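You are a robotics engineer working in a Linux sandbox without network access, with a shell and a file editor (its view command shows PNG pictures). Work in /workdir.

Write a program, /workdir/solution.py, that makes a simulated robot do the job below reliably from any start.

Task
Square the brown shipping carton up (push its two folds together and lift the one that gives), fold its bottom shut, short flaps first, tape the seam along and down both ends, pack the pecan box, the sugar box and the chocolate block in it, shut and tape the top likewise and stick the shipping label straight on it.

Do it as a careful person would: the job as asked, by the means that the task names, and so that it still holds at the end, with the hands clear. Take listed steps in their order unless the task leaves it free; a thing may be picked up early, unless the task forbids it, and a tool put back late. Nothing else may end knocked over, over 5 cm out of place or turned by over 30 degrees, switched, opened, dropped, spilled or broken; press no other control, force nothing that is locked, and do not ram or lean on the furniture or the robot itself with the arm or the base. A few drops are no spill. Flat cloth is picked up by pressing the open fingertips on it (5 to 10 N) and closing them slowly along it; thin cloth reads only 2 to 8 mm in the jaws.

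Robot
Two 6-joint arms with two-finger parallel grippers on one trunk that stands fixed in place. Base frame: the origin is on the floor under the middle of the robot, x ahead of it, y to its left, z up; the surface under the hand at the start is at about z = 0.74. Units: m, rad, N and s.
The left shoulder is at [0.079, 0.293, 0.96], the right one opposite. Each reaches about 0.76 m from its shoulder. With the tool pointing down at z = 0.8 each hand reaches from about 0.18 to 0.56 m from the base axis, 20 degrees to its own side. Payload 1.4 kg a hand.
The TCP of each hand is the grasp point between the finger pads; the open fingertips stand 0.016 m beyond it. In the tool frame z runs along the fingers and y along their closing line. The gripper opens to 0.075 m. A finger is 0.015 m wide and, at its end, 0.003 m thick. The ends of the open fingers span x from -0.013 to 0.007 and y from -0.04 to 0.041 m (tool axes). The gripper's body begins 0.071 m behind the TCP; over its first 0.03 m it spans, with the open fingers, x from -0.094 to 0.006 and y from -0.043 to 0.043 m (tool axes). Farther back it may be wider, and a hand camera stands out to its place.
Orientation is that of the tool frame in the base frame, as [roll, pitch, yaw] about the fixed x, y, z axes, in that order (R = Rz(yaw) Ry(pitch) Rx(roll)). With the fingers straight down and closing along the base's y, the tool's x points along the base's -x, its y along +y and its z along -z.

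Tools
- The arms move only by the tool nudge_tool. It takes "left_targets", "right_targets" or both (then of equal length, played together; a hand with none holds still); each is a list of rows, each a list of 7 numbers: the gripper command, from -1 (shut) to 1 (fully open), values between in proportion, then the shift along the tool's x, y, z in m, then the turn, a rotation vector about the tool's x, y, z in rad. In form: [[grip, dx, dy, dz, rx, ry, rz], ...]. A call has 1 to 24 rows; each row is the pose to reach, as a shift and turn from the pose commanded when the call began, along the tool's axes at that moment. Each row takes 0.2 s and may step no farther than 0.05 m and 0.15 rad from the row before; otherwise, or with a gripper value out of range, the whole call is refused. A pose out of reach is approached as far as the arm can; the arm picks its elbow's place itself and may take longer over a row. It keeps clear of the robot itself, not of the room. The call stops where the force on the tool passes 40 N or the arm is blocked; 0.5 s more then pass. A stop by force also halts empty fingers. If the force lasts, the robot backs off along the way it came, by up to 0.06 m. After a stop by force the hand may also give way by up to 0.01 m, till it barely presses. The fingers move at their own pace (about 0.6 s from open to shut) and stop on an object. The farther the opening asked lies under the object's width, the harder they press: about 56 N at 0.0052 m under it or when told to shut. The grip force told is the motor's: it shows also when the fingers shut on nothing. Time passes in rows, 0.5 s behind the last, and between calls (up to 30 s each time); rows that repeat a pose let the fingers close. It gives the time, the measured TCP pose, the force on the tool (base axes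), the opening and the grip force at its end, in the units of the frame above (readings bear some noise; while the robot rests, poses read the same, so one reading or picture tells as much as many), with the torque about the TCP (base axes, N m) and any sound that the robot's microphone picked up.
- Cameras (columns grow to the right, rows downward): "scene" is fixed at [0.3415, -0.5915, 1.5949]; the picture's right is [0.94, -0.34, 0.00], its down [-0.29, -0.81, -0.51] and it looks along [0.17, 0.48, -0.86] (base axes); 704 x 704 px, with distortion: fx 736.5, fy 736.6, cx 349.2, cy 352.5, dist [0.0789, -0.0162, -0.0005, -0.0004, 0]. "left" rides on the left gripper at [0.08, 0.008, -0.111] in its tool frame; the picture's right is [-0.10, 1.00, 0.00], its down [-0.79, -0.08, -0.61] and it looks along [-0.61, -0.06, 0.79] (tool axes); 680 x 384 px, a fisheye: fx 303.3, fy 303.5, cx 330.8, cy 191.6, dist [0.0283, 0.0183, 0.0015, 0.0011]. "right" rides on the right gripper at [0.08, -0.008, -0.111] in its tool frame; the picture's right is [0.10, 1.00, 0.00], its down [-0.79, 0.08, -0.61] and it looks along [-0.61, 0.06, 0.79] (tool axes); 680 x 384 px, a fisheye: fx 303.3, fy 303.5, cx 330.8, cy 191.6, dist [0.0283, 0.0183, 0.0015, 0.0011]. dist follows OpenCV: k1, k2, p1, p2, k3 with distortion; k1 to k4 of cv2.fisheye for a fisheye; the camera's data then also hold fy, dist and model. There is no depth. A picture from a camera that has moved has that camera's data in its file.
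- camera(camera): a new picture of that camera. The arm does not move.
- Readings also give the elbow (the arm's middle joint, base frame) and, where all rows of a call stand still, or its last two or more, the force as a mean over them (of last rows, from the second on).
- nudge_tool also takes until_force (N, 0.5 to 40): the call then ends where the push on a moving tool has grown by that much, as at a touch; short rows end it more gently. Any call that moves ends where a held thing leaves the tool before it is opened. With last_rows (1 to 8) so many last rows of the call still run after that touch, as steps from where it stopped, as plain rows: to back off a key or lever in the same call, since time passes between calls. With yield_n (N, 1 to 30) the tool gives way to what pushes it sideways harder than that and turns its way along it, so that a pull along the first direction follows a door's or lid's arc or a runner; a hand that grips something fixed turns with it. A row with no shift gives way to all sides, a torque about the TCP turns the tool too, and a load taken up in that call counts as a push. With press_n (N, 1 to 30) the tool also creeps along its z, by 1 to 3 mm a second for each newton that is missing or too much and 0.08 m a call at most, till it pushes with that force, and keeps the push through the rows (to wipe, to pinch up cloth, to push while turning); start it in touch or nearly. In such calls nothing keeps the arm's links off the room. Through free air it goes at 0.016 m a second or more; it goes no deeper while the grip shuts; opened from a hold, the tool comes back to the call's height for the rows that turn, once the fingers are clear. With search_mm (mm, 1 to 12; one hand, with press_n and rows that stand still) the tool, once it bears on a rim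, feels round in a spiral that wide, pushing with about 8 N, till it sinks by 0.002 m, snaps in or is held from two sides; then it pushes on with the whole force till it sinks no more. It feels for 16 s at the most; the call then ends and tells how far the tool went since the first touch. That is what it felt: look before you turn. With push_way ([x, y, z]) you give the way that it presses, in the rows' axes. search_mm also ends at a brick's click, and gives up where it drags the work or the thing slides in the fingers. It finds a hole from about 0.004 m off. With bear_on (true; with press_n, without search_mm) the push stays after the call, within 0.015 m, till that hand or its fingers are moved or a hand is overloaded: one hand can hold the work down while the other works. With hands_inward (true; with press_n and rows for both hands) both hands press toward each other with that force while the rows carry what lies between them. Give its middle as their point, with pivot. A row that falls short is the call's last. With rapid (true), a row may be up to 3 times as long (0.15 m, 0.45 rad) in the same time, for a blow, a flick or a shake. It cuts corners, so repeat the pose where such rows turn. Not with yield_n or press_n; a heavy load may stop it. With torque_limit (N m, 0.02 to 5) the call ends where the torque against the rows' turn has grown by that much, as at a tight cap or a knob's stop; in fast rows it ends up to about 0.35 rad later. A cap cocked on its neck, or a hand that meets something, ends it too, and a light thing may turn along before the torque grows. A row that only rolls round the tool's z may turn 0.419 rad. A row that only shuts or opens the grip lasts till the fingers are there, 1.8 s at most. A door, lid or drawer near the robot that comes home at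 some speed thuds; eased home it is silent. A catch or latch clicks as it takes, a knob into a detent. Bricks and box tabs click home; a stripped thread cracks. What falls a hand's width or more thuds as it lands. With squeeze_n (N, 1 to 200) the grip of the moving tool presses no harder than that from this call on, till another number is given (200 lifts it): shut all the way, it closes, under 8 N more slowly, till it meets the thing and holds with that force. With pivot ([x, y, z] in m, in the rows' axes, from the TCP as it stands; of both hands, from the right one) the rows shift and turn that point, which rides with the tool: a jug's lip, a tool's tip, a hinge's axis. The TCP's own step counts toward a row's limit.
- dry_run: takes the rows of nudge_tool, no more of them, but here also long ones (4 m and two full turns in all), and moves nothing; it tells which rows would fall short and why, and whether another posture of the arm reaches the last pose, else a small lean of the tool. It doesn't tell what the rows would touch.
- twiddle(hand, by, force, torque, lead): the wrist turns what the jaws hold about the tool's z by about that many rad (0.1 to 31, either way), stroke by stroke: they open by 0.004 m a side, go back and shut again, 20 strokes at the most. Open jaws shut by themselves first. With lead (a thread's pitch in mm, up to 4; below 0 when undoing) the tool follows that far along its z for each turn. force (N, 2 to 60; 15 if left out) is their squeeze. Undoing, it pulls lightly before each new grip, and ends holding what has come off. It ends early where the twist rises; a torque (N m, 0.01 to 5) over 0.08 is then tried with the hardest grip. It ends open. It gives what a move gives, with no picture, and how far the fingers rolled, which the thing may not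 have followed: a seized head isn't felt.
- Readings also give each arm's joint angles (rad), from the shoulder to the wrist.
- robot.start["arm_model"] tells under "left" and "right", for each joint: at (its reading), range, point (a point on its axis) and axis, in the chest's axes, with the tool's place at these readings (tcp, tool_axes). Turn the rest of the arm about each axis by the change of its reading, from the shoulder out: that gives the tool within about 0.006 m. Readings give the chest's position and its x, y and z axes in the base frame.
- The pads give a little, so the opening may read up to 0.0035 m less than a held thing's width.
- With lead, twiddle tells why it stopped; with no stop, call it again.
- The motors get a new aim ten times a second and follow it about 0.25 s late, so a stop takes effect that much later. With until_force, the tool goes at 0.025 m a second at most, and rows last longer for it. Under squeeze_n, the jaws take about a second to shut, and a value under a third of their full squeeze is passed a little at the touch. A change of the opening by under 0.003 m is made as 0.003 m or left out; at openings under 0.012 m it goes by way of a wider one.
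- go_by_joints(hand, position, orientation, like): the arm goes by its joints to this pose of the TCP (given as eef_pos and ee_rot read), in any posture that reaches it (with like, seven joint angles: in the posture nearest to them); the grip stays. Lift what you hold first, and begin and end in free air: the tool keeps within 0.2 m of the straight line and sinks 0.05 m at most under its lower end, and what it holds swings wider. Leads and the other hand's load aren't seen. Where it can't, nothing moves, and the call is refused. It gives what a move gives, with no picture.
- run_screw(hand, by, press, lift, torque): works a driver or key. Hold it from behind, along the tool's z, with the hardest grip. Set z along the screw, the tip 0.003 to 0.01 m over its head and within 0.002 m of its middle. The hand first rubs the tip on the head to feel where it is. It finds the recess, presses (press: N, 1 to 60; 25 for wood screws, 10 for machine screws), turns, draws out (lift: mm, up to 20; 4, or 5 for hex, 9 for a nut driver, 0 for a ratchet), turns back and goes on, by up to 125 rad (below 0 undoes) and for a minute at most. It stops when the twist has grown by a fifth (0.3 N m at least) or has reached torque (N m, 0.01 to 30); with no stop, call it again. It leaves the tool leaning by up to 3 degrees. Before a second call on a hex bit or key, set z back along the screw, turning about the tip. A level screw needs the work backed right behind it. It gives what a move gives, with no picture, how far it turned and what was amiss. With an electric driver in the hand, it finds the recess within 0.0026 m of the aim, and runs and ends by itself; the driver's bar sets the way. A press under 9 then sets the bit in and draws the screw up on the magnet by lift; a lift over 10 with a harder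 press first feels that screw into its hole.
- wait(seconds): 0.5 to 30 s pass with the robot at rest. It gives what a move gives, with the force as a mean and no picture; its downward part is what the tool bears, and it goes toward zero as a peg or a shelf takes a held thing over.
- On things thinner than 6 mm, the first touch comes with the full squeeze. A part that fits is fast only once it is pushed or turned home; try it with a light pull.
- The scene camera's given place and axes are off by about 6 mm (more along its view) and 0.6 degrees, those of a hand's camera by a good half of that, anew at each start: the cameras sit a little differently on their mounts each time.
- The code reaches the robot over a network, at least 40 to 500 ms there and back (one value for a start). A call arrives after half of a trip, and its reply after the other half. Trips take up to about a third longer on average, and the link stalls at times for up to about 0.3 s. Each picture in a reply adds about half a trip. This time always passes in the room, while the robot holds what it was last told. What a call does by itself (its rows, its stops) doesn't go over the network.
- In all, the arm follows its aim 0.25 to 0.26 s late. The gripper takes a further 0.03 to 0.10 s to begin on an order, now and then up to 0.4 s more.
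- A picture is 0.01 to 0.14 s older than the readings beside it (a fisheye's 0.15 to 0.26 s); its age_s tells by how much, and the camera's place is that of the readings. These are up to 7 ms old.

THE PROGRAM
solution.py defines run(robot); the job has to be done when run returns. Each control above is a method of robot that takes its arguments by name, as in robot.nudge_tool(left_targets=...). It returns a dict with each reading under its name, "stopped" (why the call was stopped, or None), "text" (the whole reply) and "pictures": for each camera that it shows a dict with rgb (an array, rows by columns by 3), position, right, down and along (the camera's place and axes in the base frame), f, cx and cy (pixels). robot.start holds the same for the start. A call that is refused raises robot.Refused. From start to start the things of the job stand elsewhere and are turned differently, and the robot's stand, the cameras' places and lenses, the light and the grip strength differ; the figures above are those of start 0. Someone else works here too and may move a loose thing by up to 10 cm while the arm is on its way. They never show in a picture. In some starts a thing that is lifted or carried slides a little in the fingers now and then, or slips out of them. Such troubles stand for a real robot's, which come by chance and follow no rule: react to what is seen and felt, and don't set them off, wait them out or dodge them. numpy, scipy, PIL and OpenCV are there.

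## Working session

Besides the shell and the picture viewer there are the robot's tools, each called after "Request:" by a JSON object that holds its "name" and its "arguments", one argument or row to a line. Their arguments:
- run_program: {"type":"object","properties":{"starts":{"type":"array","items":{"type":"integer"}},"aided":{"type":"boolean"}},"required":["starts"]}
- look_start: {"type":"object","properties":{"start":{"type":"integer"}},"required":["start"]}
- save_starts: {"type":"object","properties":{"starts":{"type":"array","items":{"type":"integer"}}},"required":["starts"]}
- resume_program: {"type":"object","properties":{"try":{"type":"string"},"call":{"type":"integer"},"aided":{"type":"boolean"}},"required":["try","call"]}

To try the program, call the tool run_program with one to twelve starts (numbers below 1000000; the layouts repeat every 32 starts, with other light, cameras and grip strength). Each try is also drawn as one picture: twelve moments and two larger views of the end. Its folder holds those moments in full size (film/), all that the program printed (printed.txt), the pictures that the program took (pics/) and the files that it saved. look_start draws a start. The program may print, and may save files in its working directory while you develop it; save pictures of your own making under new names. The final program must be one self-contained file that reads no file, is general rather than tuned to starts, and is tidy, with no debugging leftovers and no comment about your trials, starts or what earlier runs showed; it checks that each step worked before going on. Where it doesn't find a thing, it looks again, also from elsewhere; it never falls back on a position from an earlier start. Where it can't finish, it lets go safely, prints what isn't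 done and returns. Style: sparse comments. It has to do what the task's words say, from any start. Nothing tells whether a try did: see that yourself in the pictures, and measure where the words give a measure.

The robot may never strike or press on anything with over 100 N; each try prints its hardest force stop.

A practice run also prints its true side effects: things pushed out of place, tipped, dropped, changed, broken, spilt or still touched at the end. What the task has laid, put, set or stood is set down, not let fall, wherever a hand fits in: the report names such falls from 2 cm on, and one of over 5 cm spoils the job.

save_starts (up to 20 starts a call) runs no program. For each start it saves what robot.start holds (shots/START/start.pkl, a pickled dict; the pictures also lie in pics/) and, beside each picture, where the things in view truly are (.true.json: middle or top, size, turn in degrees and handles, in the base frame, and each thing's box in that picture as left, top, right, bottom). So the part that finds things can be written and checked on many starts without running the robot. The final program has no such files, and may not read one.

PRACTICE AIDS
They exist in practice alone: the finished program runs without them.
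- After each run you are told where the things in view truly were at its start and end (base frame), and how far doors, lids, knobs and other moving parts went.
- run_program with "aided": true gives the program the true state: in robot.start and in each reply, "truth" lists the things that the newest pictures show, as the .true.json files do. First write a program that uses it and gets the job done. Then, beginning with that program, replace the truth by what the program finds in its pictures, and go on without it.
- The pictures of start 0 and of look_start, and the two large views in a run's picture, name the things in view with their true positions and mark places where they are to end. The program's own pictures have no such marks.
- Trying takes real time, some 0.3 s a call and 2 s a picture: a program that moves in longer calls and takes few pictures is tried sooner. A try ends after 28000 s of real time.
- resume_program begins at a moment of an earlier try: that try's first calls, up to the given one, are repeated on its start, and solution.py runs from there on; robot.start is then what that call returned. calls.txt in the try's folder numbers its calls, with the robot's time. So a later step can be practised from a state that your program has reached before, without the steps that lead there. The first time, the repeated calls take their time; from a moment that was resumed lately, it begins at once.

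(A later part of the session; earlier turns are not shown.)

```bash
cd /workdir; cat src/c_things.py src/d_body.py src/e_look.py
```

```text
# ---------------------------------------------------------------- the things

LENGTH, WIDTH, HEIGHT, FLAP, CARD = 0.22, 0.16, 0.111, 0.08, 0.0035
GOODS = {'pecan box': vec(0.115, 0.055, 0.045), 'sugar box': vec(0.1, 0.052, 0.044), 'chocolate block': vec(0.085, 0.05, 0.026)}
LABEL = vec(0.114, 0.076, 0.001)
FEEDER_TOP = TABLE + 0.075
GUN_HEIGHT = TABLE + 0.029
ROLL, ROLLER, GUN_MIDDLE, GUN_WEIGHT = vec(0.037, 0.0086, 0), vec(0.1415, -0.051, 0), vec(0.029, 0.003, 0), 4.4


class Kind(NamedTuple):
    """What a thing looks like: boxes by colour to search for and to fit the outline of, and boxes to keep off."""
    patches: dict
    edges: dict
    solid: list


def disc(centre, radius, height, n=6):
    return [box(centre, [1.98 * radius, 1.98 * radius * np.tan(np.pi / 2 / n), height], Rz(180 * i / n)) for i in range(n)]


def flat_carton():
    """y runs from the right fold to the left one."""
    plates = [box([0, y, TABLE + z], [HEIGHT + 2 * FLAP - 2 * CARD * (wide == WIDTH), wide, CARD], Rx(rise))
              for y, z, wide, rise in ((0.08, 0.002, LENGTH, 0), (0.11, 0.008, WIDTH, -2), (-0.11, 0.005, WIDTH, -2), (-0.08, 0.011, LENGTH, 0))]
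    return Kind({'card': plates}, {'warm': plates}, [box([0, 0, TABLE + 0.006], [HEIGHT + 2 * FLAP, LENGTH + WIDTH, 0.012])])


def packet(size, patches, edge):
    whole = [box([0, 0, TABLE + size[2] / 2], size)]
    return Kind(dict.fromkeys(patches, whole), {edge: whole}, whole)


def gun(z=0.0):
    """Lying on its side, x runs from the handle to the roller."""
    handle, hub = [box([-0.0935, -0.017, z], [0.12, 0.022, 0.03])], disc(ROLL + (z + 0.025) * Z, 0.038, 0.002)
    return Kind({'red': handle + hub[::2]}, {'red': handle + hub, 'warm': disc(ROLL + z * Z, 0.054, 0.048)},
                [*handle, box(ROLL + z * Z, [0.108, 0.108, 0.058]), box([0.11, -0.035, z], [0.087, 0.056, 0.056])])


def feeder():
    """The label lies about the origin, and its free end stands out toward -x."""
    body, white = box([0.026, 0, TABLE + 0.037], [0.118, 0.12, 0.074]), box([-0.009, 0, FEEDER_TOP], LABEL - 0.018 * X)
    return Kind({'white': [white], 'slate': [box([0.03, y, TABLE + 0.04], [0.1, 0.012, 0.06]) for y in (-0.052, 0.052)]},
                {'white': [white]}, [body, box([0, 0, FEEDER_TOP], LABEL)])


def leaflet():
    """It leans back from the middle of its foot."""
    def spots(places, size):
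        return placed([box([0, y, z], size) for y, z in places], TABLE * Z, Ry(30))
    drawings = [*itertools.product((0.15, 0.05, -0.05), (0.227, 0.137)), (-0.15, 0.23), (0.1, 0.05), (-0.1, 0.06)]
    blanks = [(-0.15, 0.14), (0, 0.05), (0.18, 0.05), (-0.18, 0.05)]
    sheet = spots([(0, 0.15)], [0.002, 0.42, 0.3])
    return Kind({'warm': spots(drawings, [0.002, 0.05, 0.05]), 'white': spots(blanks, [0.002, 0.05, 0.07])}, {'white': sheet}, sheet)


KINDS = {'flat carton': flat_carton(), 'tape gun': gun(GUN_HEIGHT), 'label': feeder(), 'leaflet': leaflet(),
         'pecan box': packet(GOODS['pecan box'], ['orange'], 'warm'),
         'sugar box': packet(GOODS['sugar box'], ['blue', 'blue or white'], 'blue or white'),
         'chocolate block': packet(GOODS['chocolate block'], ['red'], 'warm')}


def stood(boxes, place):
    return placed(boxes, vec(place[0], place[1], 0), Rz(place[2]))


def on_table(parts):
    """The shape of rigid parts that stand at (x, y, yaw)."""
    return lambda place: {colour: stood(boxes, place) for colour, boxes in parts.items()}


FLAPS = 'left', 'right', 'near', 'far'
OPEN, TUCKED, SHUT = (0, 0, 0, 0), (90, 90, 0, 0), (90, 90, 90, 90)


class Carton(NamedTuple):
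    """The squared carton with its flaps' angles. Its axes: v across the seam, u along it, and toward the upper end."""
    c: np.ndarray
    R: np.ndarray
    upper: tuple
    lower: tuple
    skew: float = 0.0

    @property
    def v(self):
        return self.R[:, 0]

    @property
    def u(self):
        return self.R[:, 1]

    @property
    def place(self):
        yaw = heading(self.v) if abs(self.v[2]) < 0.7 else heading(self.u) - 90
        return vec(*self.c[:2], yaw)

    def at(self, v, u, z):
        """A point, from the middle of the upper end."""
        return self.c + self.R @ vec(v, u, HEIGHT / 2 + z)

    def flap(self, name, angle, end=1):
        """The middle of a flap's hinge, the way from there to its free edge, and its outer normal."""
        s, askew, up = 1 if name in ('left', 'far') else -1, self.R @ Rz(self.skew), end * self.R[:, 2]
        if name in SIDE:
            hinge, out = s * (LENGTH + CARD) / 2 * self.u + (HEIGHT / 2 - CARD) * up, s * askew[:, 1]
        else:
            hinge, out = s * (WIDTH + CARD) / 2 * askew[:, 0] + HEIGHT / 2 * up, s * self.v
        return self.c + hinge, cos(angle) * up - sin(angle) * out, cos(angle) * out + sin(angle) * up

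    def plates(self):
        boxes = []
        for name, upper, lower in zip(FLAPS, self.upper, self.lower):
            wide = WIDTH if name in SIDE else LENGTH
            hinge, d, n = self.flap(name, 0)
            boxes.append(box(hinge - d * ((hinge - self.c) @ d), [HEIGHT, wide + CARD, CARD], frame(n, d)))
            for end, angle in ((1, upper), (-1, lower)):
                hinge, d, n = self.flap(name, angle, end)
                boxes.append(box(hinge + d * FLAP / 2, [FLAP, wide, CARD], frame(n, d)))
        return boxes

    def put(self, place, tilt=None, clear=0.0):
        """The same carton at (x, y, yaw), its lowest edge this far over the table."""
        tilt = Rz(-self.place[2]) @ self.R if tilt is None else tilt
        k = self._replace(c=vec(place[0], place[1], 0), R=Rz(place[2]) @ tilt)
        lowest = min(c[2] - np.abs(R[2]) @ half for c, R, half in k.plates())
        return k._replace(c=k.c + (TABLE + clear - lowest) * Z)


def carton(place, tilt, upper, lower):
    return Carton(vec(0, 0, 0), np.eye(3), upper, lower).put(place, tilt)


STANDING, LYING, ON_END = np.eye(3), Ry(-90), Rx(-90)


# ---------------------------------------------------------------- moving

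EMPTY = np.zeros((0, 4))
FRICTION = vec(0.3, 0.5, 0.5, 0.06, 0.04, 0.04)
JOINT_REACH = vec(0.45, 0.45, 0.35, 0.25, 0.2, 0.1)


class Slipped(Trouble):
    """What a hand held has left it."""


def margin(h, poses):
    return min(ik(h, *pose)[1] for pose in poses)


def find_way(q0, q1, room, want):
    """Joint angles by which to pass from q0 to q1 so that room(q) stays over want, or over what the ends have."""
    ends = [(q, room(q) - 0.003) for q in (q0, q1)]

    def span(a, b):
        return norm((a - b) * JOINT_REACH)

    def free(a, b):
        n = int(span(a, b) / 0.015) + 1
        between = (a + (b - a) * i / n for i in sorted(range(1, n + 1), key=lambda i: -(i & -i)))
        return all(room(q) > min(want, *(gap + 0.15 * span(q, end) for end, gap in ends)) for q in between)

    if free(q0, q1):
        return [q1]
    rng, trees = np.random.default_rng(0), [[[q0]], [[q1]]]
    for turn in range(1500):
        this, that = trees[turn % 2], trees[1 - turn % 2]
        aim = np.clip(q0 + (q1 - q0) * rng.random() + rng.normal(size=6) * 0.45, LOW + 0.15, HIGH - 0.15)
        branch = min(this, key=lambda way: span(way[-1], aim))
        q = branch[-1] + (aim - branch[-1]) * min(1, rng.choice([0.04, 0.15]) / span(branch[-1], aim))
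        if q[2] < 0.45 or not free(branch[-1], q):
            continue
        this.append(branch + [q])
        rest = min(that, key=lambda way: span(way[-1], q))
        if free(q, rest[-1]):
            way, short, i = (this[-1] + rest[::-1])[::1 - 2 * (turn % 2)], [], 0
            while i < len(way) - 1:
                i = next(j for j in range(len(way) - 1, i, -1) if j == i + 1 or free(way[i], way[j]))
                short.append(way[i])
            return short
    return None


class Body:
    """Moves the arms in true poses, round what is known to be in the way."""

    def __init__(self, robot):
        self.robot, self.rig, self.reply, self.heard = robot, Rig(), robot.start, ''
        self.sent = {h: self.read(h) for h in SIDE}
        self.opening = {h: self.width(h) for h in SIDE}
        self.load = dict.fromkeys(SIDE, EMPTY)
        self.world = {'table': [box([0.77, 0, TABLE - 0.05], [1.2, 2, 0.1])]}

    def read(self, h):
        return vec(*self.reply[h + '_eef_pos']), Rotation.from_euler('xyz', self.reply[h + '_ee_rot']).as_matrix()

    def pose(self, h):
        return fk(h, self.rig.joints(h, self.read(h)))

    def aim(self, h):
        return fk(h, self.rig.joints(h, self.sent[h]))

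    def tip(self, h, at=TIP):
        p, R = self.pose(h)
        return p + R @ at

    def width(self, h):
        return self.reply[h + '_width']

    def push(self, h, point, *known):
        """The force that the arm exerts at this point, from how far its joints trail their aim."""
        q = ik(h, *self.read(h))[0]
        spare = (ik(h, *self.sent[h])[0] - q) * STIFFNESS - sum(torques(h, q, *load) for load in known)
        return np.linalg.lstsq(np.column_stack([torques(h, q, point, e) / FRICTION for e in np.eye(3)]), spare / FRICTION, rcond=None)[0]

    def wait(self, seconds):
        self.reply = self.robot.wait(seconds=seconds)

    def rows(self, ways, step, turn):
        """The poses of both hands in steps, as the robot has to read them."""
        rows, at = {h: [] for h in ways}, {h: self.aim(h) for h in ways}
        for i in range(max(map(len, ways.values()))):
            to = {h: way[min(i, len(way) - 1)] for h, way in ways.items()}
            spin = {h: logr(to[h][1] @ at[h][1].T) for h in ways}
            n = int(max(max(norm(to[h][0] - at[h][0]) / step, norm(spin[h]) / turn) for h in ways) - 1e-6) + 1
            for h, (p, R) in at.items():
                poses = [(p + (to[h][0] - p) * t, rotv(spin[h] * t) @ R) for t in np.arange(1, n + 1) / n]
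                if margin(h, poses) < -0.12:
                    raise Trouble(f'the {h} hand cannot reach {to[h][0].round(2)}')
                rows[h] += [self.rig.reading(h, pose) for pose in poses]
            at = to
        return rows

    def move(self, ways, step=0.015, turn=0.1, opening=None, **options):
        """Takes each hand through its list of poses; the jaws go to their new opening along the way."""
        rows, before = self.rows(ways, step, turn), dict(self.opening)
        total = max(map(len, rows.values()))
        for part in np.array_split(np.arange(total), -(-total // 24)):
            targets = {}
            for h in ways:
                (p, R), widths = self.sent[h], np.linspace(before[h], (opening or before).get(h, before[h]), total + 1)[1:]
                targets[h + '_targets'] = [vec(np.clip(widths[i] / 0.0375 - 1, -1, 1), *R.T @ (rows[h][i][0] - p),
                                               *logr(R.T @ rows[h][i][1])).tolist() for i in part]
                self.opening[h] = widths[part[-1]]
            self.reply = self.robot.nudge_tool(**targets, **options)
            self.heard += str(self.reply.get('heard') or '')
            self.sent.update({h: rows[h][part[-1]] for h in ways})
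            why = self.reply['stopped'] or next((text for key, text in self.reply.items() if 'out of reach' in key), None)
            if why:
                idle = {h: [self.aim(h)] for h in SIDE if h not in ways and self.reply['stopped']}
                self.sent = {h: self.read(h) if h in ways or h in idle else self.sent[h] for h in SIDE}
                if any(norm(self.aim(h)[0] - way[0][0]) > 0.01 for h, way in idle.items()):
                    self.move({**{h: [self.aim(h)] for h in ways}, **idle})
                raise (Slipped if 'left the tool' in str(why) else Trouble)(why)

    def go(self, h, *poses, opening=None, **options):
        self.move({h: poses}, opening=None if opening is None else {h: opening}, **options)

    def jaws(self, h, opening, **options):
        self.go(h, self.aim(h), opening=opening, **options)

    def settle(self, h, pose):
        """Goes to a pose through free air, and makes up for most of what the joints' friction leaves."""
        self.go(h, pose)
        p, R = self.pose(h)
        self.go(h, (pose[0] + 0.7 * np.clip(pose[0] - p, -0.008, 0.008), pose[1]))

    def shape(self, h, width=None):
        return np.vstack([hand_balls(self.width(h) if width is None else width), self.load[h]])

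    def boxes(self, *but):
        return [b for name, boxes in self.world.items() if name not in but for b in boxes]

    def room(self, h, but=(), width=None, alone=False):
        """A function of the joint angles: how far this arm stays from everything else."""
        hand, boxes, o = self.shape(h, width), self.boxes(*but), OTHER[h]
        other = arm_balls(o, ik(o, *self.pose(o))[0], self.shape(o))

        def gap(q):
            B = arm_balls(h, q, hand)
            return min((distance(boxes, B[:, :3]) - B[:, 3]).min(), 1 if alone else apart(B, other),
                       (distance(TRUNK, B[:len(hand), :3]) - B[:len(hand), 3]).min())
        return gap

    def ease(self, h, poses, but=(), width=None):
        """One figure, in m, for how well poses keep off things and off the joints' limits."""
        solved = [ik(h, *pose) for pose in poses]
        least = 0.1 * (min(m for _, m in solved) - 0.03)
        if least < 0:
            return least - 0.05
        room = self.room(h, but, width, alone=True)
        return min(least, *(room(q) for q, _ in solved))

    def travel(self, h, pose, opening=None):
        """Takes a hand to a pose by a free way."""
        if opening is not None and abs(opening - self.opening[h]) > 0.003:
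            self.jaws(h, opening)
        q0, (q1, spare), room = ik(h, *self.aim(h))[0], ik(h, *pose), self.room(h)
        if norm((q1 - q0) * JOINT_REACH) < 0.002:
            return
        way = spare > 0 and (find_way(q0, q1, room, 0.03) or find_way(q0, q1, room, 0.01))
        if not way:
            raise Trouble(f'the {h} hand has no free way to {pose[0].round(2)}')
        poses = [self.aim(h)]
        for a, b in zip([q0] + way, way):
            fine = [fk(h, q) for q in np.linspace(a, b, int(np.abs(b - a).max() / 0.01) + 2)]
            for this, (p, R) in zip(fine, fine[1:]):
                if norm(p - poses[-1][0]) > 0.04 or norm(logr(R @ poses[-1][1].T)) > 0.135:
                    poses.append(this)
            poses.append(fine[-1])
        self.go(h, *poses[1:], step=0.045, turn=0.14)

    def withdraw(self, h, by=0.05, opening=None):
        """Lets off the push and backs the hand away along its fingers."""
        if opening is not None:
            self.go(h, self.pose(h))
            self.jaws(h, opening)
        pose = self.pose(h)
        self.go(h, next((back(pose, d) for d in (by, by / 2) if margin(h, [back(pose, d)]) > 0), pose), step=0.02)


# ---------------------------------------------------------------- looking

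EYE = vec(0.08, 0, -0.111)
WHERE = {'flat carton': ((0.45, 0, 0), (0.2, 0.22, 60)), 'leaflet': ((0.72, 0, 0), (0.2, 0.3, 35)),
         'label': ((0.57, 0.3, 0), (0.22, 0.25, 60)), 'tape gun': ((0.5, -0.3, 0), (0.25, 0.32, 180)),
         'pecan box': ((0.43, 0.2, 0), (0.27, 0.38, 100)), 'chocolate block': ((0.43, 0.2, 0), (0.27, 0.38, 100)),
         'sugar box': ((0.43, -0.2, 0), (0.27, 0.38, 100))}
ROUND_TRIP = (70, 35, 0.5, 0), (70, 35, 0.42, -50), (20, 50, 0.34, -50), (20, 50, 0.34, 0), (45, 35, 0.42, 50), (70, 50, 0.34, 50)


def around(h, target, bearing, rise, far, spin=0):
    """The pose in which the hand's camera has the target in the free half of its picture."""
    d = Rz(-SIDE[h] * bearing) @ Ry(rise) @ X
    R = frame(d, -Z) @ Rz(SIDE[h] * spin) @ Ry(25.6)
    return target - far * d - R @ EYE, R


class Looker(Body):
    """Finds the things with the cameras."""

    def __init__(self, robot):
        super().__init__(robot)
        self.places, self.carton = {}, None

    def shoot(self, name):
        picture = self.robot.camera(camera=name)['pictures'][name]
        return View(name, picture, {h: self.read(h) for h in SIDE}, {h: self.shape(h) for h in SIDE}, self.rig)

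    def vantage(self, h, target, far, attempt):
        """A pose within reach that shows the target; each attempt prefers another side."""
        want = vec(*((65, 35), (25, 45), (95, 30), (0, 60))[attempt % 4], far * 300)
        options = itertools.product(range(-45, 121, 15), (20, 35, 45, 60, 75), far * vec(0.7, 0.85, 1, 1.2) * 300)
        room = self.room(h)
        for bearing, rise, reach in sorted(options, key=lambda option: norm((option - want) * (0.6, 1, 1))):
            pose = around(h, target, bearing, rise, reach / 300)
            q, spare = ik(h, *pose)
            if spare > 0.15 and room(q) > 0.04:
                return pose
        raise Trouble(f'the {h} hand has no place to look from')

    def watch(self, target, hands=SIDE, far=0.45, attempt=0):
        for h in sorted(hands, key=lambda h: -SIDE[h] * self.pose(h)[0][1], reverse=True):
            self.travel(h, self.vantage(h, target, far, attempt))
        return [self.shoot(name) for name in ('scene', *hands)]

    def note(self, name, place):
        self.places[name], self.world[name] = place, stood(KINDS[name].solid, place)

    def match(self, name, views, guess):
        """The thing's place if the views show it near the guess."""
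        place, share, length = fit(views, on_table(KINDS[name].edges), guess, vec(0.02, 0.02, 12), self.boxes(name, 'table'),
                                   (16, 10, 6, 4, 3), 0.008)
        self.log_match(name, guess, place, share, length)  # DEV
        if share > (0.4 if name == 'leaflet' else 0.6) and share * length > 0.12:
            self.note(name, place)
            return place
        return None

    def seek(self, name, views):
        guess = search(views, KINDS[name].patches, *WHERE[name])
        return next((p for turn in (0, 30, -30) if (p := self.match(name, views, guess + turn * Z)) is not None), None)

    def find(self, name, hands, views=()):
        """Looks for a thing, from ever other places, and gives (x, y, yaw)."""
        for attempt in range(-bool(views), 4):
            if attempt >= 0:
                about = self.places[name] if name in self.places and attempt < 2 else WHERE[name][0]
                views = self.watch(vec(*about[:2], TABLE + 0.03), hands, 0.45 if len(hands) > 1 else 0.36, attempt)
            place = self.seek(name, views)
            if place is not None:
                return place
        raise Trouble(f'the {name} is not to be seen')

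    def calibrate(self):
        """Looks at the flat carton from many postures, and learns from that what the readings are off by."""
        self.world['unknown'] = [box([0.5, 0, TABLE], [0.5, 1.1, 0.16]), box([0.75, 0, 0.87], [0.2, 0.7, 0.27])]
        middle, kind = vec(0.44, 0, TABLE + 0.02), KINDS['flat carton']
        for h in SIDE:
            self.travel(h, around(h, middle, *ROUND_TRIP[0]), 0.075)
        for _ in range(3):
            views = [self.shoot(name) for name in ('scene', *SIDE)]
            for h, s in SIDE.items():
                low = [(vec(x, s * y, z), Rz(-s * yaw) @ Ry(-pitch) @ DOWN)
                       for x, y, z, yaw, pitch in ((0.42, 0.15, 0.88, 0, 20), (0.45, 0.05, 0.89, 75, 15), (0.38, 0.1, 0.9, 30, 45))]
                for pose in [around(h, middle, *view) for view in ROUND_TRIP[1:]] + low:
                    self.travel(h, pose)
                    views.append(self.shoot(h))
                self.travel(h, around(h, middle, *ROUND_TRIP[0]))
            guess = search(views[:3], kind.patches, *WHERE['flat carton'])
            place, share, _ = fit(views, on_table(kind.edges), guess, vec(0.05, 0.05, 10), reach=(40, 30, 20, 12, 6, 4, 3), rig=self.rig)
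            self.log_match('flat carton', guess, place, share, 0)  # DEV
            if share > 0.75:
                self.note('flat carton', place)
                for name in list(WHERE)[1:]:
                    self.find(name, ['left' if WHERE[name][0][1] > 0 else 'right'], views)
                del self.world['unknown']
                return
            self.rig.error[:] = 0
        raise Trouble('the flat carton is not to be seen')

    def expect(self, k):
        self.carton, self.world['carton'] = k, k.plates()

    def match_carton(self, views, k, skew=3.0, flaps=4.0, spread=(0.13, 0.13, 35)):
        """The carton that the views show near k, and the share of its outline that they bear out."""
        guess = k.place
        if spread:
            guess = search(views, {'card': k.put(vec(0, 0, 0)).plates()}, guess, spread, 500)

        def shaped(v):
            return k._replace(skew=v[3], upper=tuple(v[4:8])).put(v[:3])

        def shape(v):
            return {'warm': shaped(v)._replace(lower=tuple(v[8:])).plates()}

        doubt = np.r_[0.02, 0.02, 10, skew, np.broadcast_to(flaps, 4), [0.1 if angle else 4 for angle in k.lower]]
        values, share, length = fit(views, shape, np.r_[guess, k.skew, k.upper, k.lower], doubt, self.boxes('carton', 'table'), (20, 12, 8, 5, 3))
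        self.log_carton(guess, shaped(values), share, length)  # DEV
        return shaped(values), share * min(1, length / 0.3)

    def see_carton(self, *expected, hands=SIDE, **doubts):
        """Looks at the carton, and gives the index of the expected state that fits it best."""
        for attempt in range(3):
            views = self.watch(self.carton.c, hands, attempt=attempt)
            fits = []
            for k in expected:
                fits.append(self.match_carton(views, k, **doubts))
                if fits[-1][1] > 0.75:
                    break
            best = max(range(len(fits)), key=lambda i: fits[i][1])
            if fits[best][1] > 0.55:
                self.expect(fits[best][0])
                return best
        raise Trouble('the carton is not as expected')
```

```bash
cd /workdir; cat src/f_fold.py
```

```text
# ---------------------------------------------------------------- folding

FLAT_PLACE, TUCK_PLACE, SEAM_PLACE, ROLL_PLACE = vec(0.42, 0.02, 0), vec(0.41, -0.04, 10), vec(0.45, 0, 68), vec(0.47, 0, 76)
PAD = vec(0.007, 0, 0.016)
SQUEEZE = (14, 18, 24, 30, 38, 46, 55, 65, 75, 85, 95), (26, 23, 20, 18, 16, 15, 13, 11.5, 10, 9, 8.5)


def between(a, b, n):
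    return np.linspace(a, b, n)


def near(place, centre, reach=0.08, step=0.02):
    """Places round this one, those nearest to the centre first."""
    ticks = np.arange(-reach, reach + 1e-6, step)
    return sorted((place + vec(x, y, 0) for x in ticks for y in ticks), key=lambda p: norm(p[:2] - centre[:2]))


def fingertip(h, place, point, tilt, force=(0, 0, 0)):
    """Shut fingers at a point given about the flat carton's middle."""
    G = Rz(place[2])
    return touch(h, vec(*place[:2], TABLE) + G @ point, G @ Rx(-SIDE[h] * tilt) @ Ry(-20) @ DOWN, G @ force)


def folds(angle):
    """Where the left fold is to be, and with it the right one, once the walls have opened by this angle."""
    left = vec(0, 0.19 - WIDTH * (1 - cos(min(angle, 90))) * ramp(angle, 10, 30), CARD)
    return left, left + vec(0, -LENGTH - WIDTH * cos(angle), WIDTH * sin(angle))


def squeeze(place, angle, force=0.0, off=0.0, up=0.0):
    """Both hands' poses on the two folds."""
    (A, C), late = folds(angle), ramp(angle, 20, 35)
    d, rise = unit(A - C), np.interp(angle, [0, 11], [0, -0.008])
    return {'left': fingertip('left', place, A + vec(0, 0.008 - 0.004 * late + off, up - 0.0055 + 0.008 * late),
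                              np.interp(angle, [20, 55, 105], [7, 15, 57]),
                              vec(0, -force * d[1], -min(force, 2) * (1 - late) - 0.7 * force * d[2] * late)),
            'right': fingertip('right', place, C + vec(0, np.interp(angle, [20, 90], [0, -0.004]) - off, up + rise),
                               np.interp(angle, [20, 90], [7, -15]), force * d)}


def overbend(place, angle, force):
    slant = np.interp(angle, [105, 135], [22, 5])
    return fingertip('right', place, folds(angle)[1] - vec(0, 0.006, 0.006), -20, force * vec(0, sin(slant), -cos(slant)))


def pinch(k, name, angle, along, lean, roll):
    """The jaws across a flap; lean turns the fingers in the flap's plane."""
    hinge, d, n = k.flap(name, angle)
    side = k.v if name in SIDE else k.u
    z = side * sin(lean) - d * cos(lean)
    return hinge + 0.057 * d + along * side, frame(z, cross(roll * n, z))


def poke(k, h, angle, force=0.0, off=0.0):
    """Shut fingers on this hand's short flap."""
    hinge, d, n = k.flap(h, angle)
    R = k.R @ Ry(-15) @ Rx(-SIDE[h] * np.interp(angle, [30, 100], [35, 22])) @ DOWN
    return touch(h, hinge + 0.055 * d + (0.004 + off) * n - 0.02 * k.v, R, -force * n)


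def tuck(k, h, angle, force=0.0, off=0.0):
    """Likewise, but turned to reach down into the carton."""
    hinge, d, n = k.flap(h, angle)
    s, Q, lean = SIDE[h], k.R @ Ry(-8), np.interp(angle, [50, 135], [38, 25])
    z = Q @ vec(0, -s * sin(lean), -cos(lean))
    return touch(h, hinge + 0.043 * d + (0.002 + off) * n + 0.01 * k.v, frame(z, cross(s * Q @ X, z)), -force * n, PAD)


def shove(k, h, angle, r, force=0.0, off=0.0, side=0.0, u=0.0, tilt=None):
    """Shut fingers on this hand's long flap, r from its hinge, with the seam running toward the robot."""
    s = SIDE[h]
    hinge, d, n = k.flap('far' if h == 'left' else 'near', angle)
    R = k.R @ Rz(-90) @ Rx(-s * (tilt or np.interp(angle, [30, 90], [45, 30]))) @ Ry(-20) @ DOWN
    return touch(h, hinge + r * d + (0.004 + off) * n + u * k.u, R, -force * n - s * side * k.v)


def span(k, v, u, force, z=0.002):
    """The left hand's fingertips on the shut flaps; its jaws open across the seam."""
    return touch('left', k.at(v, u, z), k.R @ Rz(-90) @ Ry(-35) @ DOWN, -force * Z, PAD)


def clasp(h, place, angle, clear=0.0, force=0.0, off=0.0):
    """Level fingers on a long wall: the left tip is a pivot, and the open right jaws roll the carton about it."""
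    k = carton(place, Rx(angle), SHUT, OPEN)
    slant, lean = (14, 31) if h == 'left' else (angle + 48, np.interp(angle, [0, 30, 90], [11, 7, 4]))
    n, T = SIDE[h] * k.v, Rz(place[2] - 90) @ Ry(slant)
    z = T[:, 0] * sin(lean) - n * cos(lean)
    point = k.c + clear * Z + (WIDTH / 2 + CARD + 0.002 + off) * n + 0.035 * k.u + 0.01 * k.R[:, 2]
    return touch(h, point, frame(z, cross(-T[:, 2], z)), 0.5 * (clear > 0) * Z - force * n)


class Folder(Looker):
    """Handles the carton."""

    def both(self, pose, *steps, **options):
        """Moves both hands through pose(hand, *step)."""
        self.move({h: [pose(h, *step) for step in steps] for h in SIDE}, **options)

    def spot(self, place, points):
        """The place nearest to this one at which these points about it keep off the other things."""
        others = self.boxes('table', 'carton', 'flat carton')
        P = points @ Rz(place[2]).T
        return max(near(place, place, 0.06, 0.01),
                   key=lambda p: 8 * min(0.015, distance(others, P + vec(*p[:2], 0)).min()) - norm((p - place) * (1.5, 1, 0)))

    def carton_spot(self, place, *extra):
        ring = [vec(0.14 * cos(a), 0.14 * sin(a), z) for a in range(0, 360, 10) for z in (TABLE + 0.01, FEEDER_TOP)]
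        return self.spot(place, np.vstack([ring, *extra]))

    def flat_spot(self, now):
        """Where to square the carton: near the usual place, with room for it and for both hands."""
        P, others = lattice(KINDS['flat carton'].solid, 0.02), self.boxes('table', 'flat carton')

        def gap(place):
            return distance(others, P @ Rz(place[2]).T + vec(*place[:2], 0)).min()

        def worth(place):
            steps = [squeeze(place, 0, 0, 0.02), squeeze(place, 0, 0, 0.02, 0.06), *(squeeze(place, a, 12) for a in (30, 60, 95))]
            hands = min(self.ease(h, [step[h] for step in steps], ('table', 'flat carton'), 0) for h in SIDE)
            return min(0.012, hands, 0.007 + gap(place), 0.012 + min(map(gap, between(now, place, 5))))

        def cost(place):
            return norm((place - FLAT_PLACE) * (1.5, 1, 0.004))

        options = sorted((p + turn * Z for p in near(FLAT_PLACE, FLAT_PLACE, 0.1) for turn in (0, -10, 10, -20, 20)), key=cost)
        best, most = now, worth(now) - 0.04 * cost(now) + 0.001
        for place in options:
            if 0.012 - 0.04 * cost(place) > most and gap(place) > 0 and (value := worth(place) - 0.04 * cost(place)) > most:
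                best, most = place, value
        return best

    def drag_flat(self):
        """Slides the flat carton under two fingertips to where it can be squared."""
        def tip(h, place, down, ahead=np.zeros(3), up=0.0):
            point = vec(-0.02, SIDE[h] * 0.11, 0.011 + up)
            return fingertip(h, place, point, 10, Rz(-place[2]) @ ahead - down * Z)

        place = self.places['flat carton']
        for _ in range(3):
            goal = self.flat_spot(place)
            self.say('flat', place, '->', goal)  # DEV
            if norm((goal - place) * (1, 1, 0.002)) < 0.012:
                break
            for h in SIDE:
                self.travel(h, tip(h, place, 0, up=0.05), 0)
            way = {h: tip(h, goal, 0)[0] - tip(h, place, 0)[0] for h in SIDE}
            self.both(tip, (place, 0), (place, 8))
            self.move({h: [tip(h, p, 8, 3 * unit(way[h])) for p in between(place, goal, 5)] for h in SIDE}, step=0.012)
            self.move({h: [self.pose(h), back(self.pose(h), 0.05)] for h in SIDE})
            place = self.find('flat carton', SIDE)
        return place

    def square(self):
        if self.carton is None:
            place, angle = self.drag_flat(), 0
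        else:
            angle = 90 + self.carton.skew
            place = self.carton.place + Rz(self.carton.place[2]) @ Y * (LENGTH / 2 + WIDTH / 2 * cos(angle) - folds(angle)[0][1])

        def hands(h, *step):
            return squeeze(place, *step)[h]

        for h in SIDE:
            self.travel(h, hands(h, angle, 0, 0.018, 0.06), 0)
        self.both(hands, (angle, 0, 0.018), (angle, 0, 0.018))
        self.both(hands, (angle, 3), step=0.008)
        self.peek('contact')  # DEV
        if angle < 11:
            for force in (10, 17, 22, 26, 28):
                self.both(hands, (11, force))
            self.peek('pressed')  # DEV
        for a, force in zip(*SQUEEZE):
            if a > angle:
                self.both(hands, (a, force))
                if a in (30, 55, 75, 95): self.peek(a)  # DEV
        self.world.pop('flat carton', None)
        self.expect(carton(place + Rz(place[2]) @ Y * -0.06, LYING, OPEN, OPEN))
        self.go('right', overbend(place, 105, 10))
        self.withdraw('left', 0.1)
        self.peek('alone')  # DEV
        self.go('right', *(overbend(place, a, 10) for a in (115, 125, 137)))
        self.wait(15)
        self.peek('over')  # DEV
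        self.go('right', *(overbend(place, a, force) for a, force in ((110, 5), (90, 0), (75, -1), (60, -2))))
        self.withdraw('right')
        self.see_squared()

    def see_squared(self):
        k = self.carton
        try:
            self.see_carton(*(k._replace(skew=skew).put(k.place) for skew in (0, -25, -50)), skew=12)
        except Trouble:
            self.carton = None
            del self.world['carton']
            self.find('flat carton', SIDE)
        if self.carton is None or abs(self.carton.skew) > 14:
            raise Trouble('the carton is not square')

    def lug(self, h, poses):
        """Pinches a flap at the first pose, and takes the carton through the others."""
        self.travel(h, back(poses[0], 0.055), 0.05)
        self.go(h, poses[0])
        self.jaws(h, 0, squeeze_n=200)
        if not 0.001 < self.width(h) < 0.008:
            raise Trouble('no flap came between the fingers')
        self.go(h, *poses[1:])
        self.peek('lugged')  # DEV
        self.withdraw(h, 0.06, 0.05)

    def best_grasp(self, options):
        """Of (handicap, hand, poses) the hand and the poses that suit the arm best."""
        ranked = sorted(options, key=lambda o: o[0] - min(0.35, margin(o[1], [back(o[2][0], 0.055), *o[2], back(o[2][-1], 0.03)])))
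        for _, h, poses in ranked[:12]:
            if self.ease(h, [back(poses[0], 0.055), *poses], ('carton', 'table'), 0.03) > 0.004:
                return h, poses
        return ranked[0][1:]

    def swivel(self, place):
        """Drags the standing carton by a long flap to a place, unless it is there."""
        for _ in range(3):
            k = self.carton
            if norm((k.place - place) * (1, 1, 0.003)) < 0.025:
                return
            way = [k.put(p) for p in between(k.place, place, 5)]
            self.lug(*self.best_grasp(
                (0.005 * abs(flex) + abs(along) + 0.001 * abs(lean), h, [pinch(s, name, flex, along, lean, roll) for s in way])
                for h, name, along, lean, flex, roll in itertools.product(
                    SIDE, ('near', 'far'), (-0.05, 0, 0.05), (-40, -20, 0, 20, 40), (0, -12), (1, -1))))
            self.expect(way[-1])
            self.see_carton(way[-1], k)

    def stand_up(self):
        """Lifts the lying carton by its uppermost bottom flap, and sets it down on its top flaps."""
        k = self.carton._replace(skew=0.0)
        goal = self.carton_spot(TUCK_PLACE)

        def way(lean, swing, end, flex):
            places = [k.place + (goal - k.place) * vec(t, t, 0) + ramp(t, 0.4, 1) * (swing - k.place[2]) * Z for t in between(0, 1, 8)]
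            steps = [(k.put(p, Ry(84 * t - 84), 0.018), -7) for p, t in zip(places, between(0, 1, 8))]
            steps += [(k.put(places[-1], STANDING, -0.002), 0), (k.put(vec(*goal[:2], end), STANDING), flex)]
            first = pinch(k, 'far', 0, 0, lean, -1)[0], pinch(k, 'far', -15, 0, lean, -1)[1]
            return [first, *(pinch(s, 'far', a, 0, lean, -1) for s, a in steps)]

        options = [(0.002 * abs(lean - 35) + 0.001 * abs(swing - goal[2]) + 0.002 * abs(end - goal[2]) + 0.004 * flex, 'right',
                    way(lean, swing, end, flex))
                   for lean, swing, end, flex in itertools.product((25, 35, 45), (10, -10, -30), (10, -10), (0, 8))]
        self.lug(*self.best_grasp(options))
        self.expect(k.put(goal, STANDING))
        if self.see_carton(self.carton, k, skew=6) != 0:
            raise Trouble('the carton still lies on its side')

    def fold_short(self):
        """Folds both short flaps in, so far that they stay level once they have sprung back."""
        self.swivel(self.carton_spot(TUCK_PLACE))
        k = self.carton
        if min(k.upper[:2]) < 35:
            for h in SIDE:
                self.travel(h, poke(k, h, 0, off=0.03), 0)
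            self.both(partial(poke, k), (5, 1), (10, 2), (20, 3), (35, 4), (65, 4), (95, 4), step=0.012)
            self.wait(3)
            self.peek('poked')  # DEV
            self.both(partial(poke, k), (70,), (45, 0, 0.01), (20, 0, 0.04))
            self.expect(k._replace(upper=(50, 50, 0, 0), skew=0.0))
            self.see_carton(self.carton, flaps=(15, 15, 3, 3))
            k = self.carton
        for h in SIDE:
            self.travel(h, tuck(k, h, 45, off=0.035), 0)
        self.both(partial(tuck, k), (50,), (90, 4), (115, 5), (138, 6), step=0.012)
        angles = dict.fromkeys(SIDE, 138)
        for _ in range(3):
            for h in SIDE:
                hinge, d, n = k.flap(h, 150)
                tip = self.tip(h, PAD) - hinge
                angles[h] = min(165, angles[h] + 0.8 * deg(np.arctan2(tip @ n - 0.002, tip @ d)))
            self.move({h: [tuck(k, h, angles[h], 6)] for h in SIDE}, step=0.008)
        self.wait(20)
        self.peek('tucked %d %d' % tuple(angles.values()))  # DEV
        self.both(partial(tuck, k), (110,), (80,), (50, 0, 0.03))
        self.expect(k._replace(upper=TUCKED))
        self.see_carton(self.carton, k._replace(upper=OPEN), flaps=(10, 10, 3, 3))
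        if min(self.carton.upper[:2]) < 65:
            raise Trouble('a short flap has not stayed down')

    def glance(self, k, **doubts):
        """Looks at the carton from where the hands are."""
        seen, share = self.match_carton([self.shoot(name) for name in Rig.PART], k, spread=None, **doubts)
        self.expect(seen._replace(upper=k.upper) if share > 0.45 else k)
        return self.carton

    def fold_long(self):
        """Folds the long flaps down one by one, each against the other hand, and holds both with the left hand."""
        k = self.carton

        def gap():
            return (self.tip('left') - self.tip('right')) @ k.v

        def step(**ways):
            self.move({h: [pose] for h, pose in ways.items()})

        for h, r in (('left', 0.035), ('right', 0.062)):
            self.travel(h, shove(k, h, 0, r, off=0.03), 0)
        for force in (3, 7, 8.5, 10, 11.5, 13):
            angle = min(2.5 * force, 25)
            step(right=shove(k, 'right', angle, 0.06 / cos(angle), side=force), left=shove(k, 'left', force, 0.035, side=force))
            self.say('gap', force, gap())  # DEV
            if gap() < 0.128:
                break
        self.peek('yield')  # DEV
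        for angle, force, r in ((50, 7, 0.066), (70, 7, 0.062), (90, 14, 0.06)):
            counter = force * cos(angle)
            step(right=shove(k, 'right', angle, r, force), left=shove(k, 'left', counter, 0.035, counter))
        self.peek('half')  # DEV
        if self.tip('right')[2] > k.at(0, 0, 0.022)[2]:
            raise Trouble('the first long flap does not go down')
        k = self.glance(k._replace(upper=(90, 90, 90, 0)))
        self.go('left', shove(k, 'left', 0, 0.035, off=0.01), shove(k, 'left', 0, 0.062, off=0.01))
        before = (k.at(0.084, 0, 0) - self.tip('right')) @ k.v
        for force in (3, 7, 8.5, 10, 11.5, 13):
            angle = min(2.5 * force, 25)
            step(left=shove(k, 'left', angle, 0.06 / cos(angle), side=force), right=shove(k, 'right', 90, 0.06, 17, side=min(5, 0.7 * force)))
            self.say('went', force, before - gap())  # DEV
            if before - gap() > 0.034:
                break
        for angle, force, r, hold in ((50, 7, 0.066, 15), (70, 7, 0.062, 15), (90, 8, 0.055, 8)):
            step(left=shove(k, 'left', angle, r, force), right=shove(k, 'right', 90, 0.06, hold, side=0.7 * force * cos(angle)))
        self.peek('shut')  # DEV
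        if self.tip('left')[2] > k.at(0, 0, 0.022)[2]:
            raise Trouble('the second long flap does not go down')
        self.wait(10)
        k = self.glance(k._replace(upper=SHUT))
        self.move({'right': [shove(k, 'right', 90, 0.045, 8, u=-0.07, tilt=45)], 'left': [span(k, 0.03, 0.03, 8)]}, step=0.008)
        self.jaws('left', 0.012)
        self.go('left', span(k, 0, 0.03, 8), opening=0.075, step=0.005)
        self.go('left', span(k, 0, 0.03, 14), step=0.005)
        self.go('right', (back(self.pose('right'), 0.05)[0] + 0.04 * Z, self.pose('right')[1]))
        self.see_carton(k, hands=['right'], flaps=(1, 1, 8, 8))
        if min(self.carton.upper[2:]) < 75:
            raise Trouble('a long flap has sprung up')
        self.expect(self.carton._replace(upper=SHUT))

    def roll_on_end(self):
        """Lifts the carton between both hands, and rolls it forward by a quarter turn."""
        k, force = self.carton, 7
        goal = self.carton_spot(ROLL_PLACE)
        for h, opening in (('left', 0), ('right', 0.068)):
            self.travel(h, clasp(h, k.place, 0, off=0.03), opening)
        self.both(clasp, (k.place, 0), (k.place, 0, 0, force), (goal, 0, 0.008, force), step=0.01, turn=0.06)
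        self.both(clasp, *((goal, angle, 0.012, force) for angle in between(7.5, 90, 12)), step=0.012, turn=0.07)
        self.peek('rolled')  # DEV
        self.both(clasp, (goal, 90, -0.004, force), (goal, 90, -0.002), (goal, 90, 0, 0, 0.03), step=0.008)
        self.expect(carton(goal - vec(0.02, 0, 0), ON_END, OPEN, SHUT))
        self.see_carton(self.carton, k.put(goal))

    def roll_upright(self):
        """Lifts the carton by its uppermost top flap, so that it swings upright."""
        k = self.carton
        goal = self.carton_spot(TUCK_PLACE)

        def way(lean):
            steps = [(k.put(k.place + (goal - k.place) * vec(t, t, ramp(t, 0.3, 1)), Rx(90 * t - 90), 0.015), 18 * t) for t in between(0, 1, 7)]
            steps += [(k.put(goal, STANDING), 8), (k.put(goal, STANDING, -0.001), 0)]
            return [pinch(k, 'right', 0, 0, lean, -1),
                    *(loaded('right', *pinch(s, 'right', a, 0, lean, -1), (s.c, 1.2 * Z)) for s, a in steps)]

        self.lug(*self.best_grasp([(0.004 * abs(lean - 22), 'right', way(lean)) for lean in (12, 22, 32)]))
        self.expect(k.put(goal, STANDING))
        self.see_carton(self.carton, k)

    def turn_over(self):
        if self.carton.lower == OPEN:
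            self.roll_on_end()
        if self.carton.lower == SHUT and self.carton.R[2, 2] < 0.5:
            self.roll_upright()
        if self.carton.lower == OPEN or self.carton.R[2, 2] < 0.5:
            raise Trouble('the carton is not upright')
```

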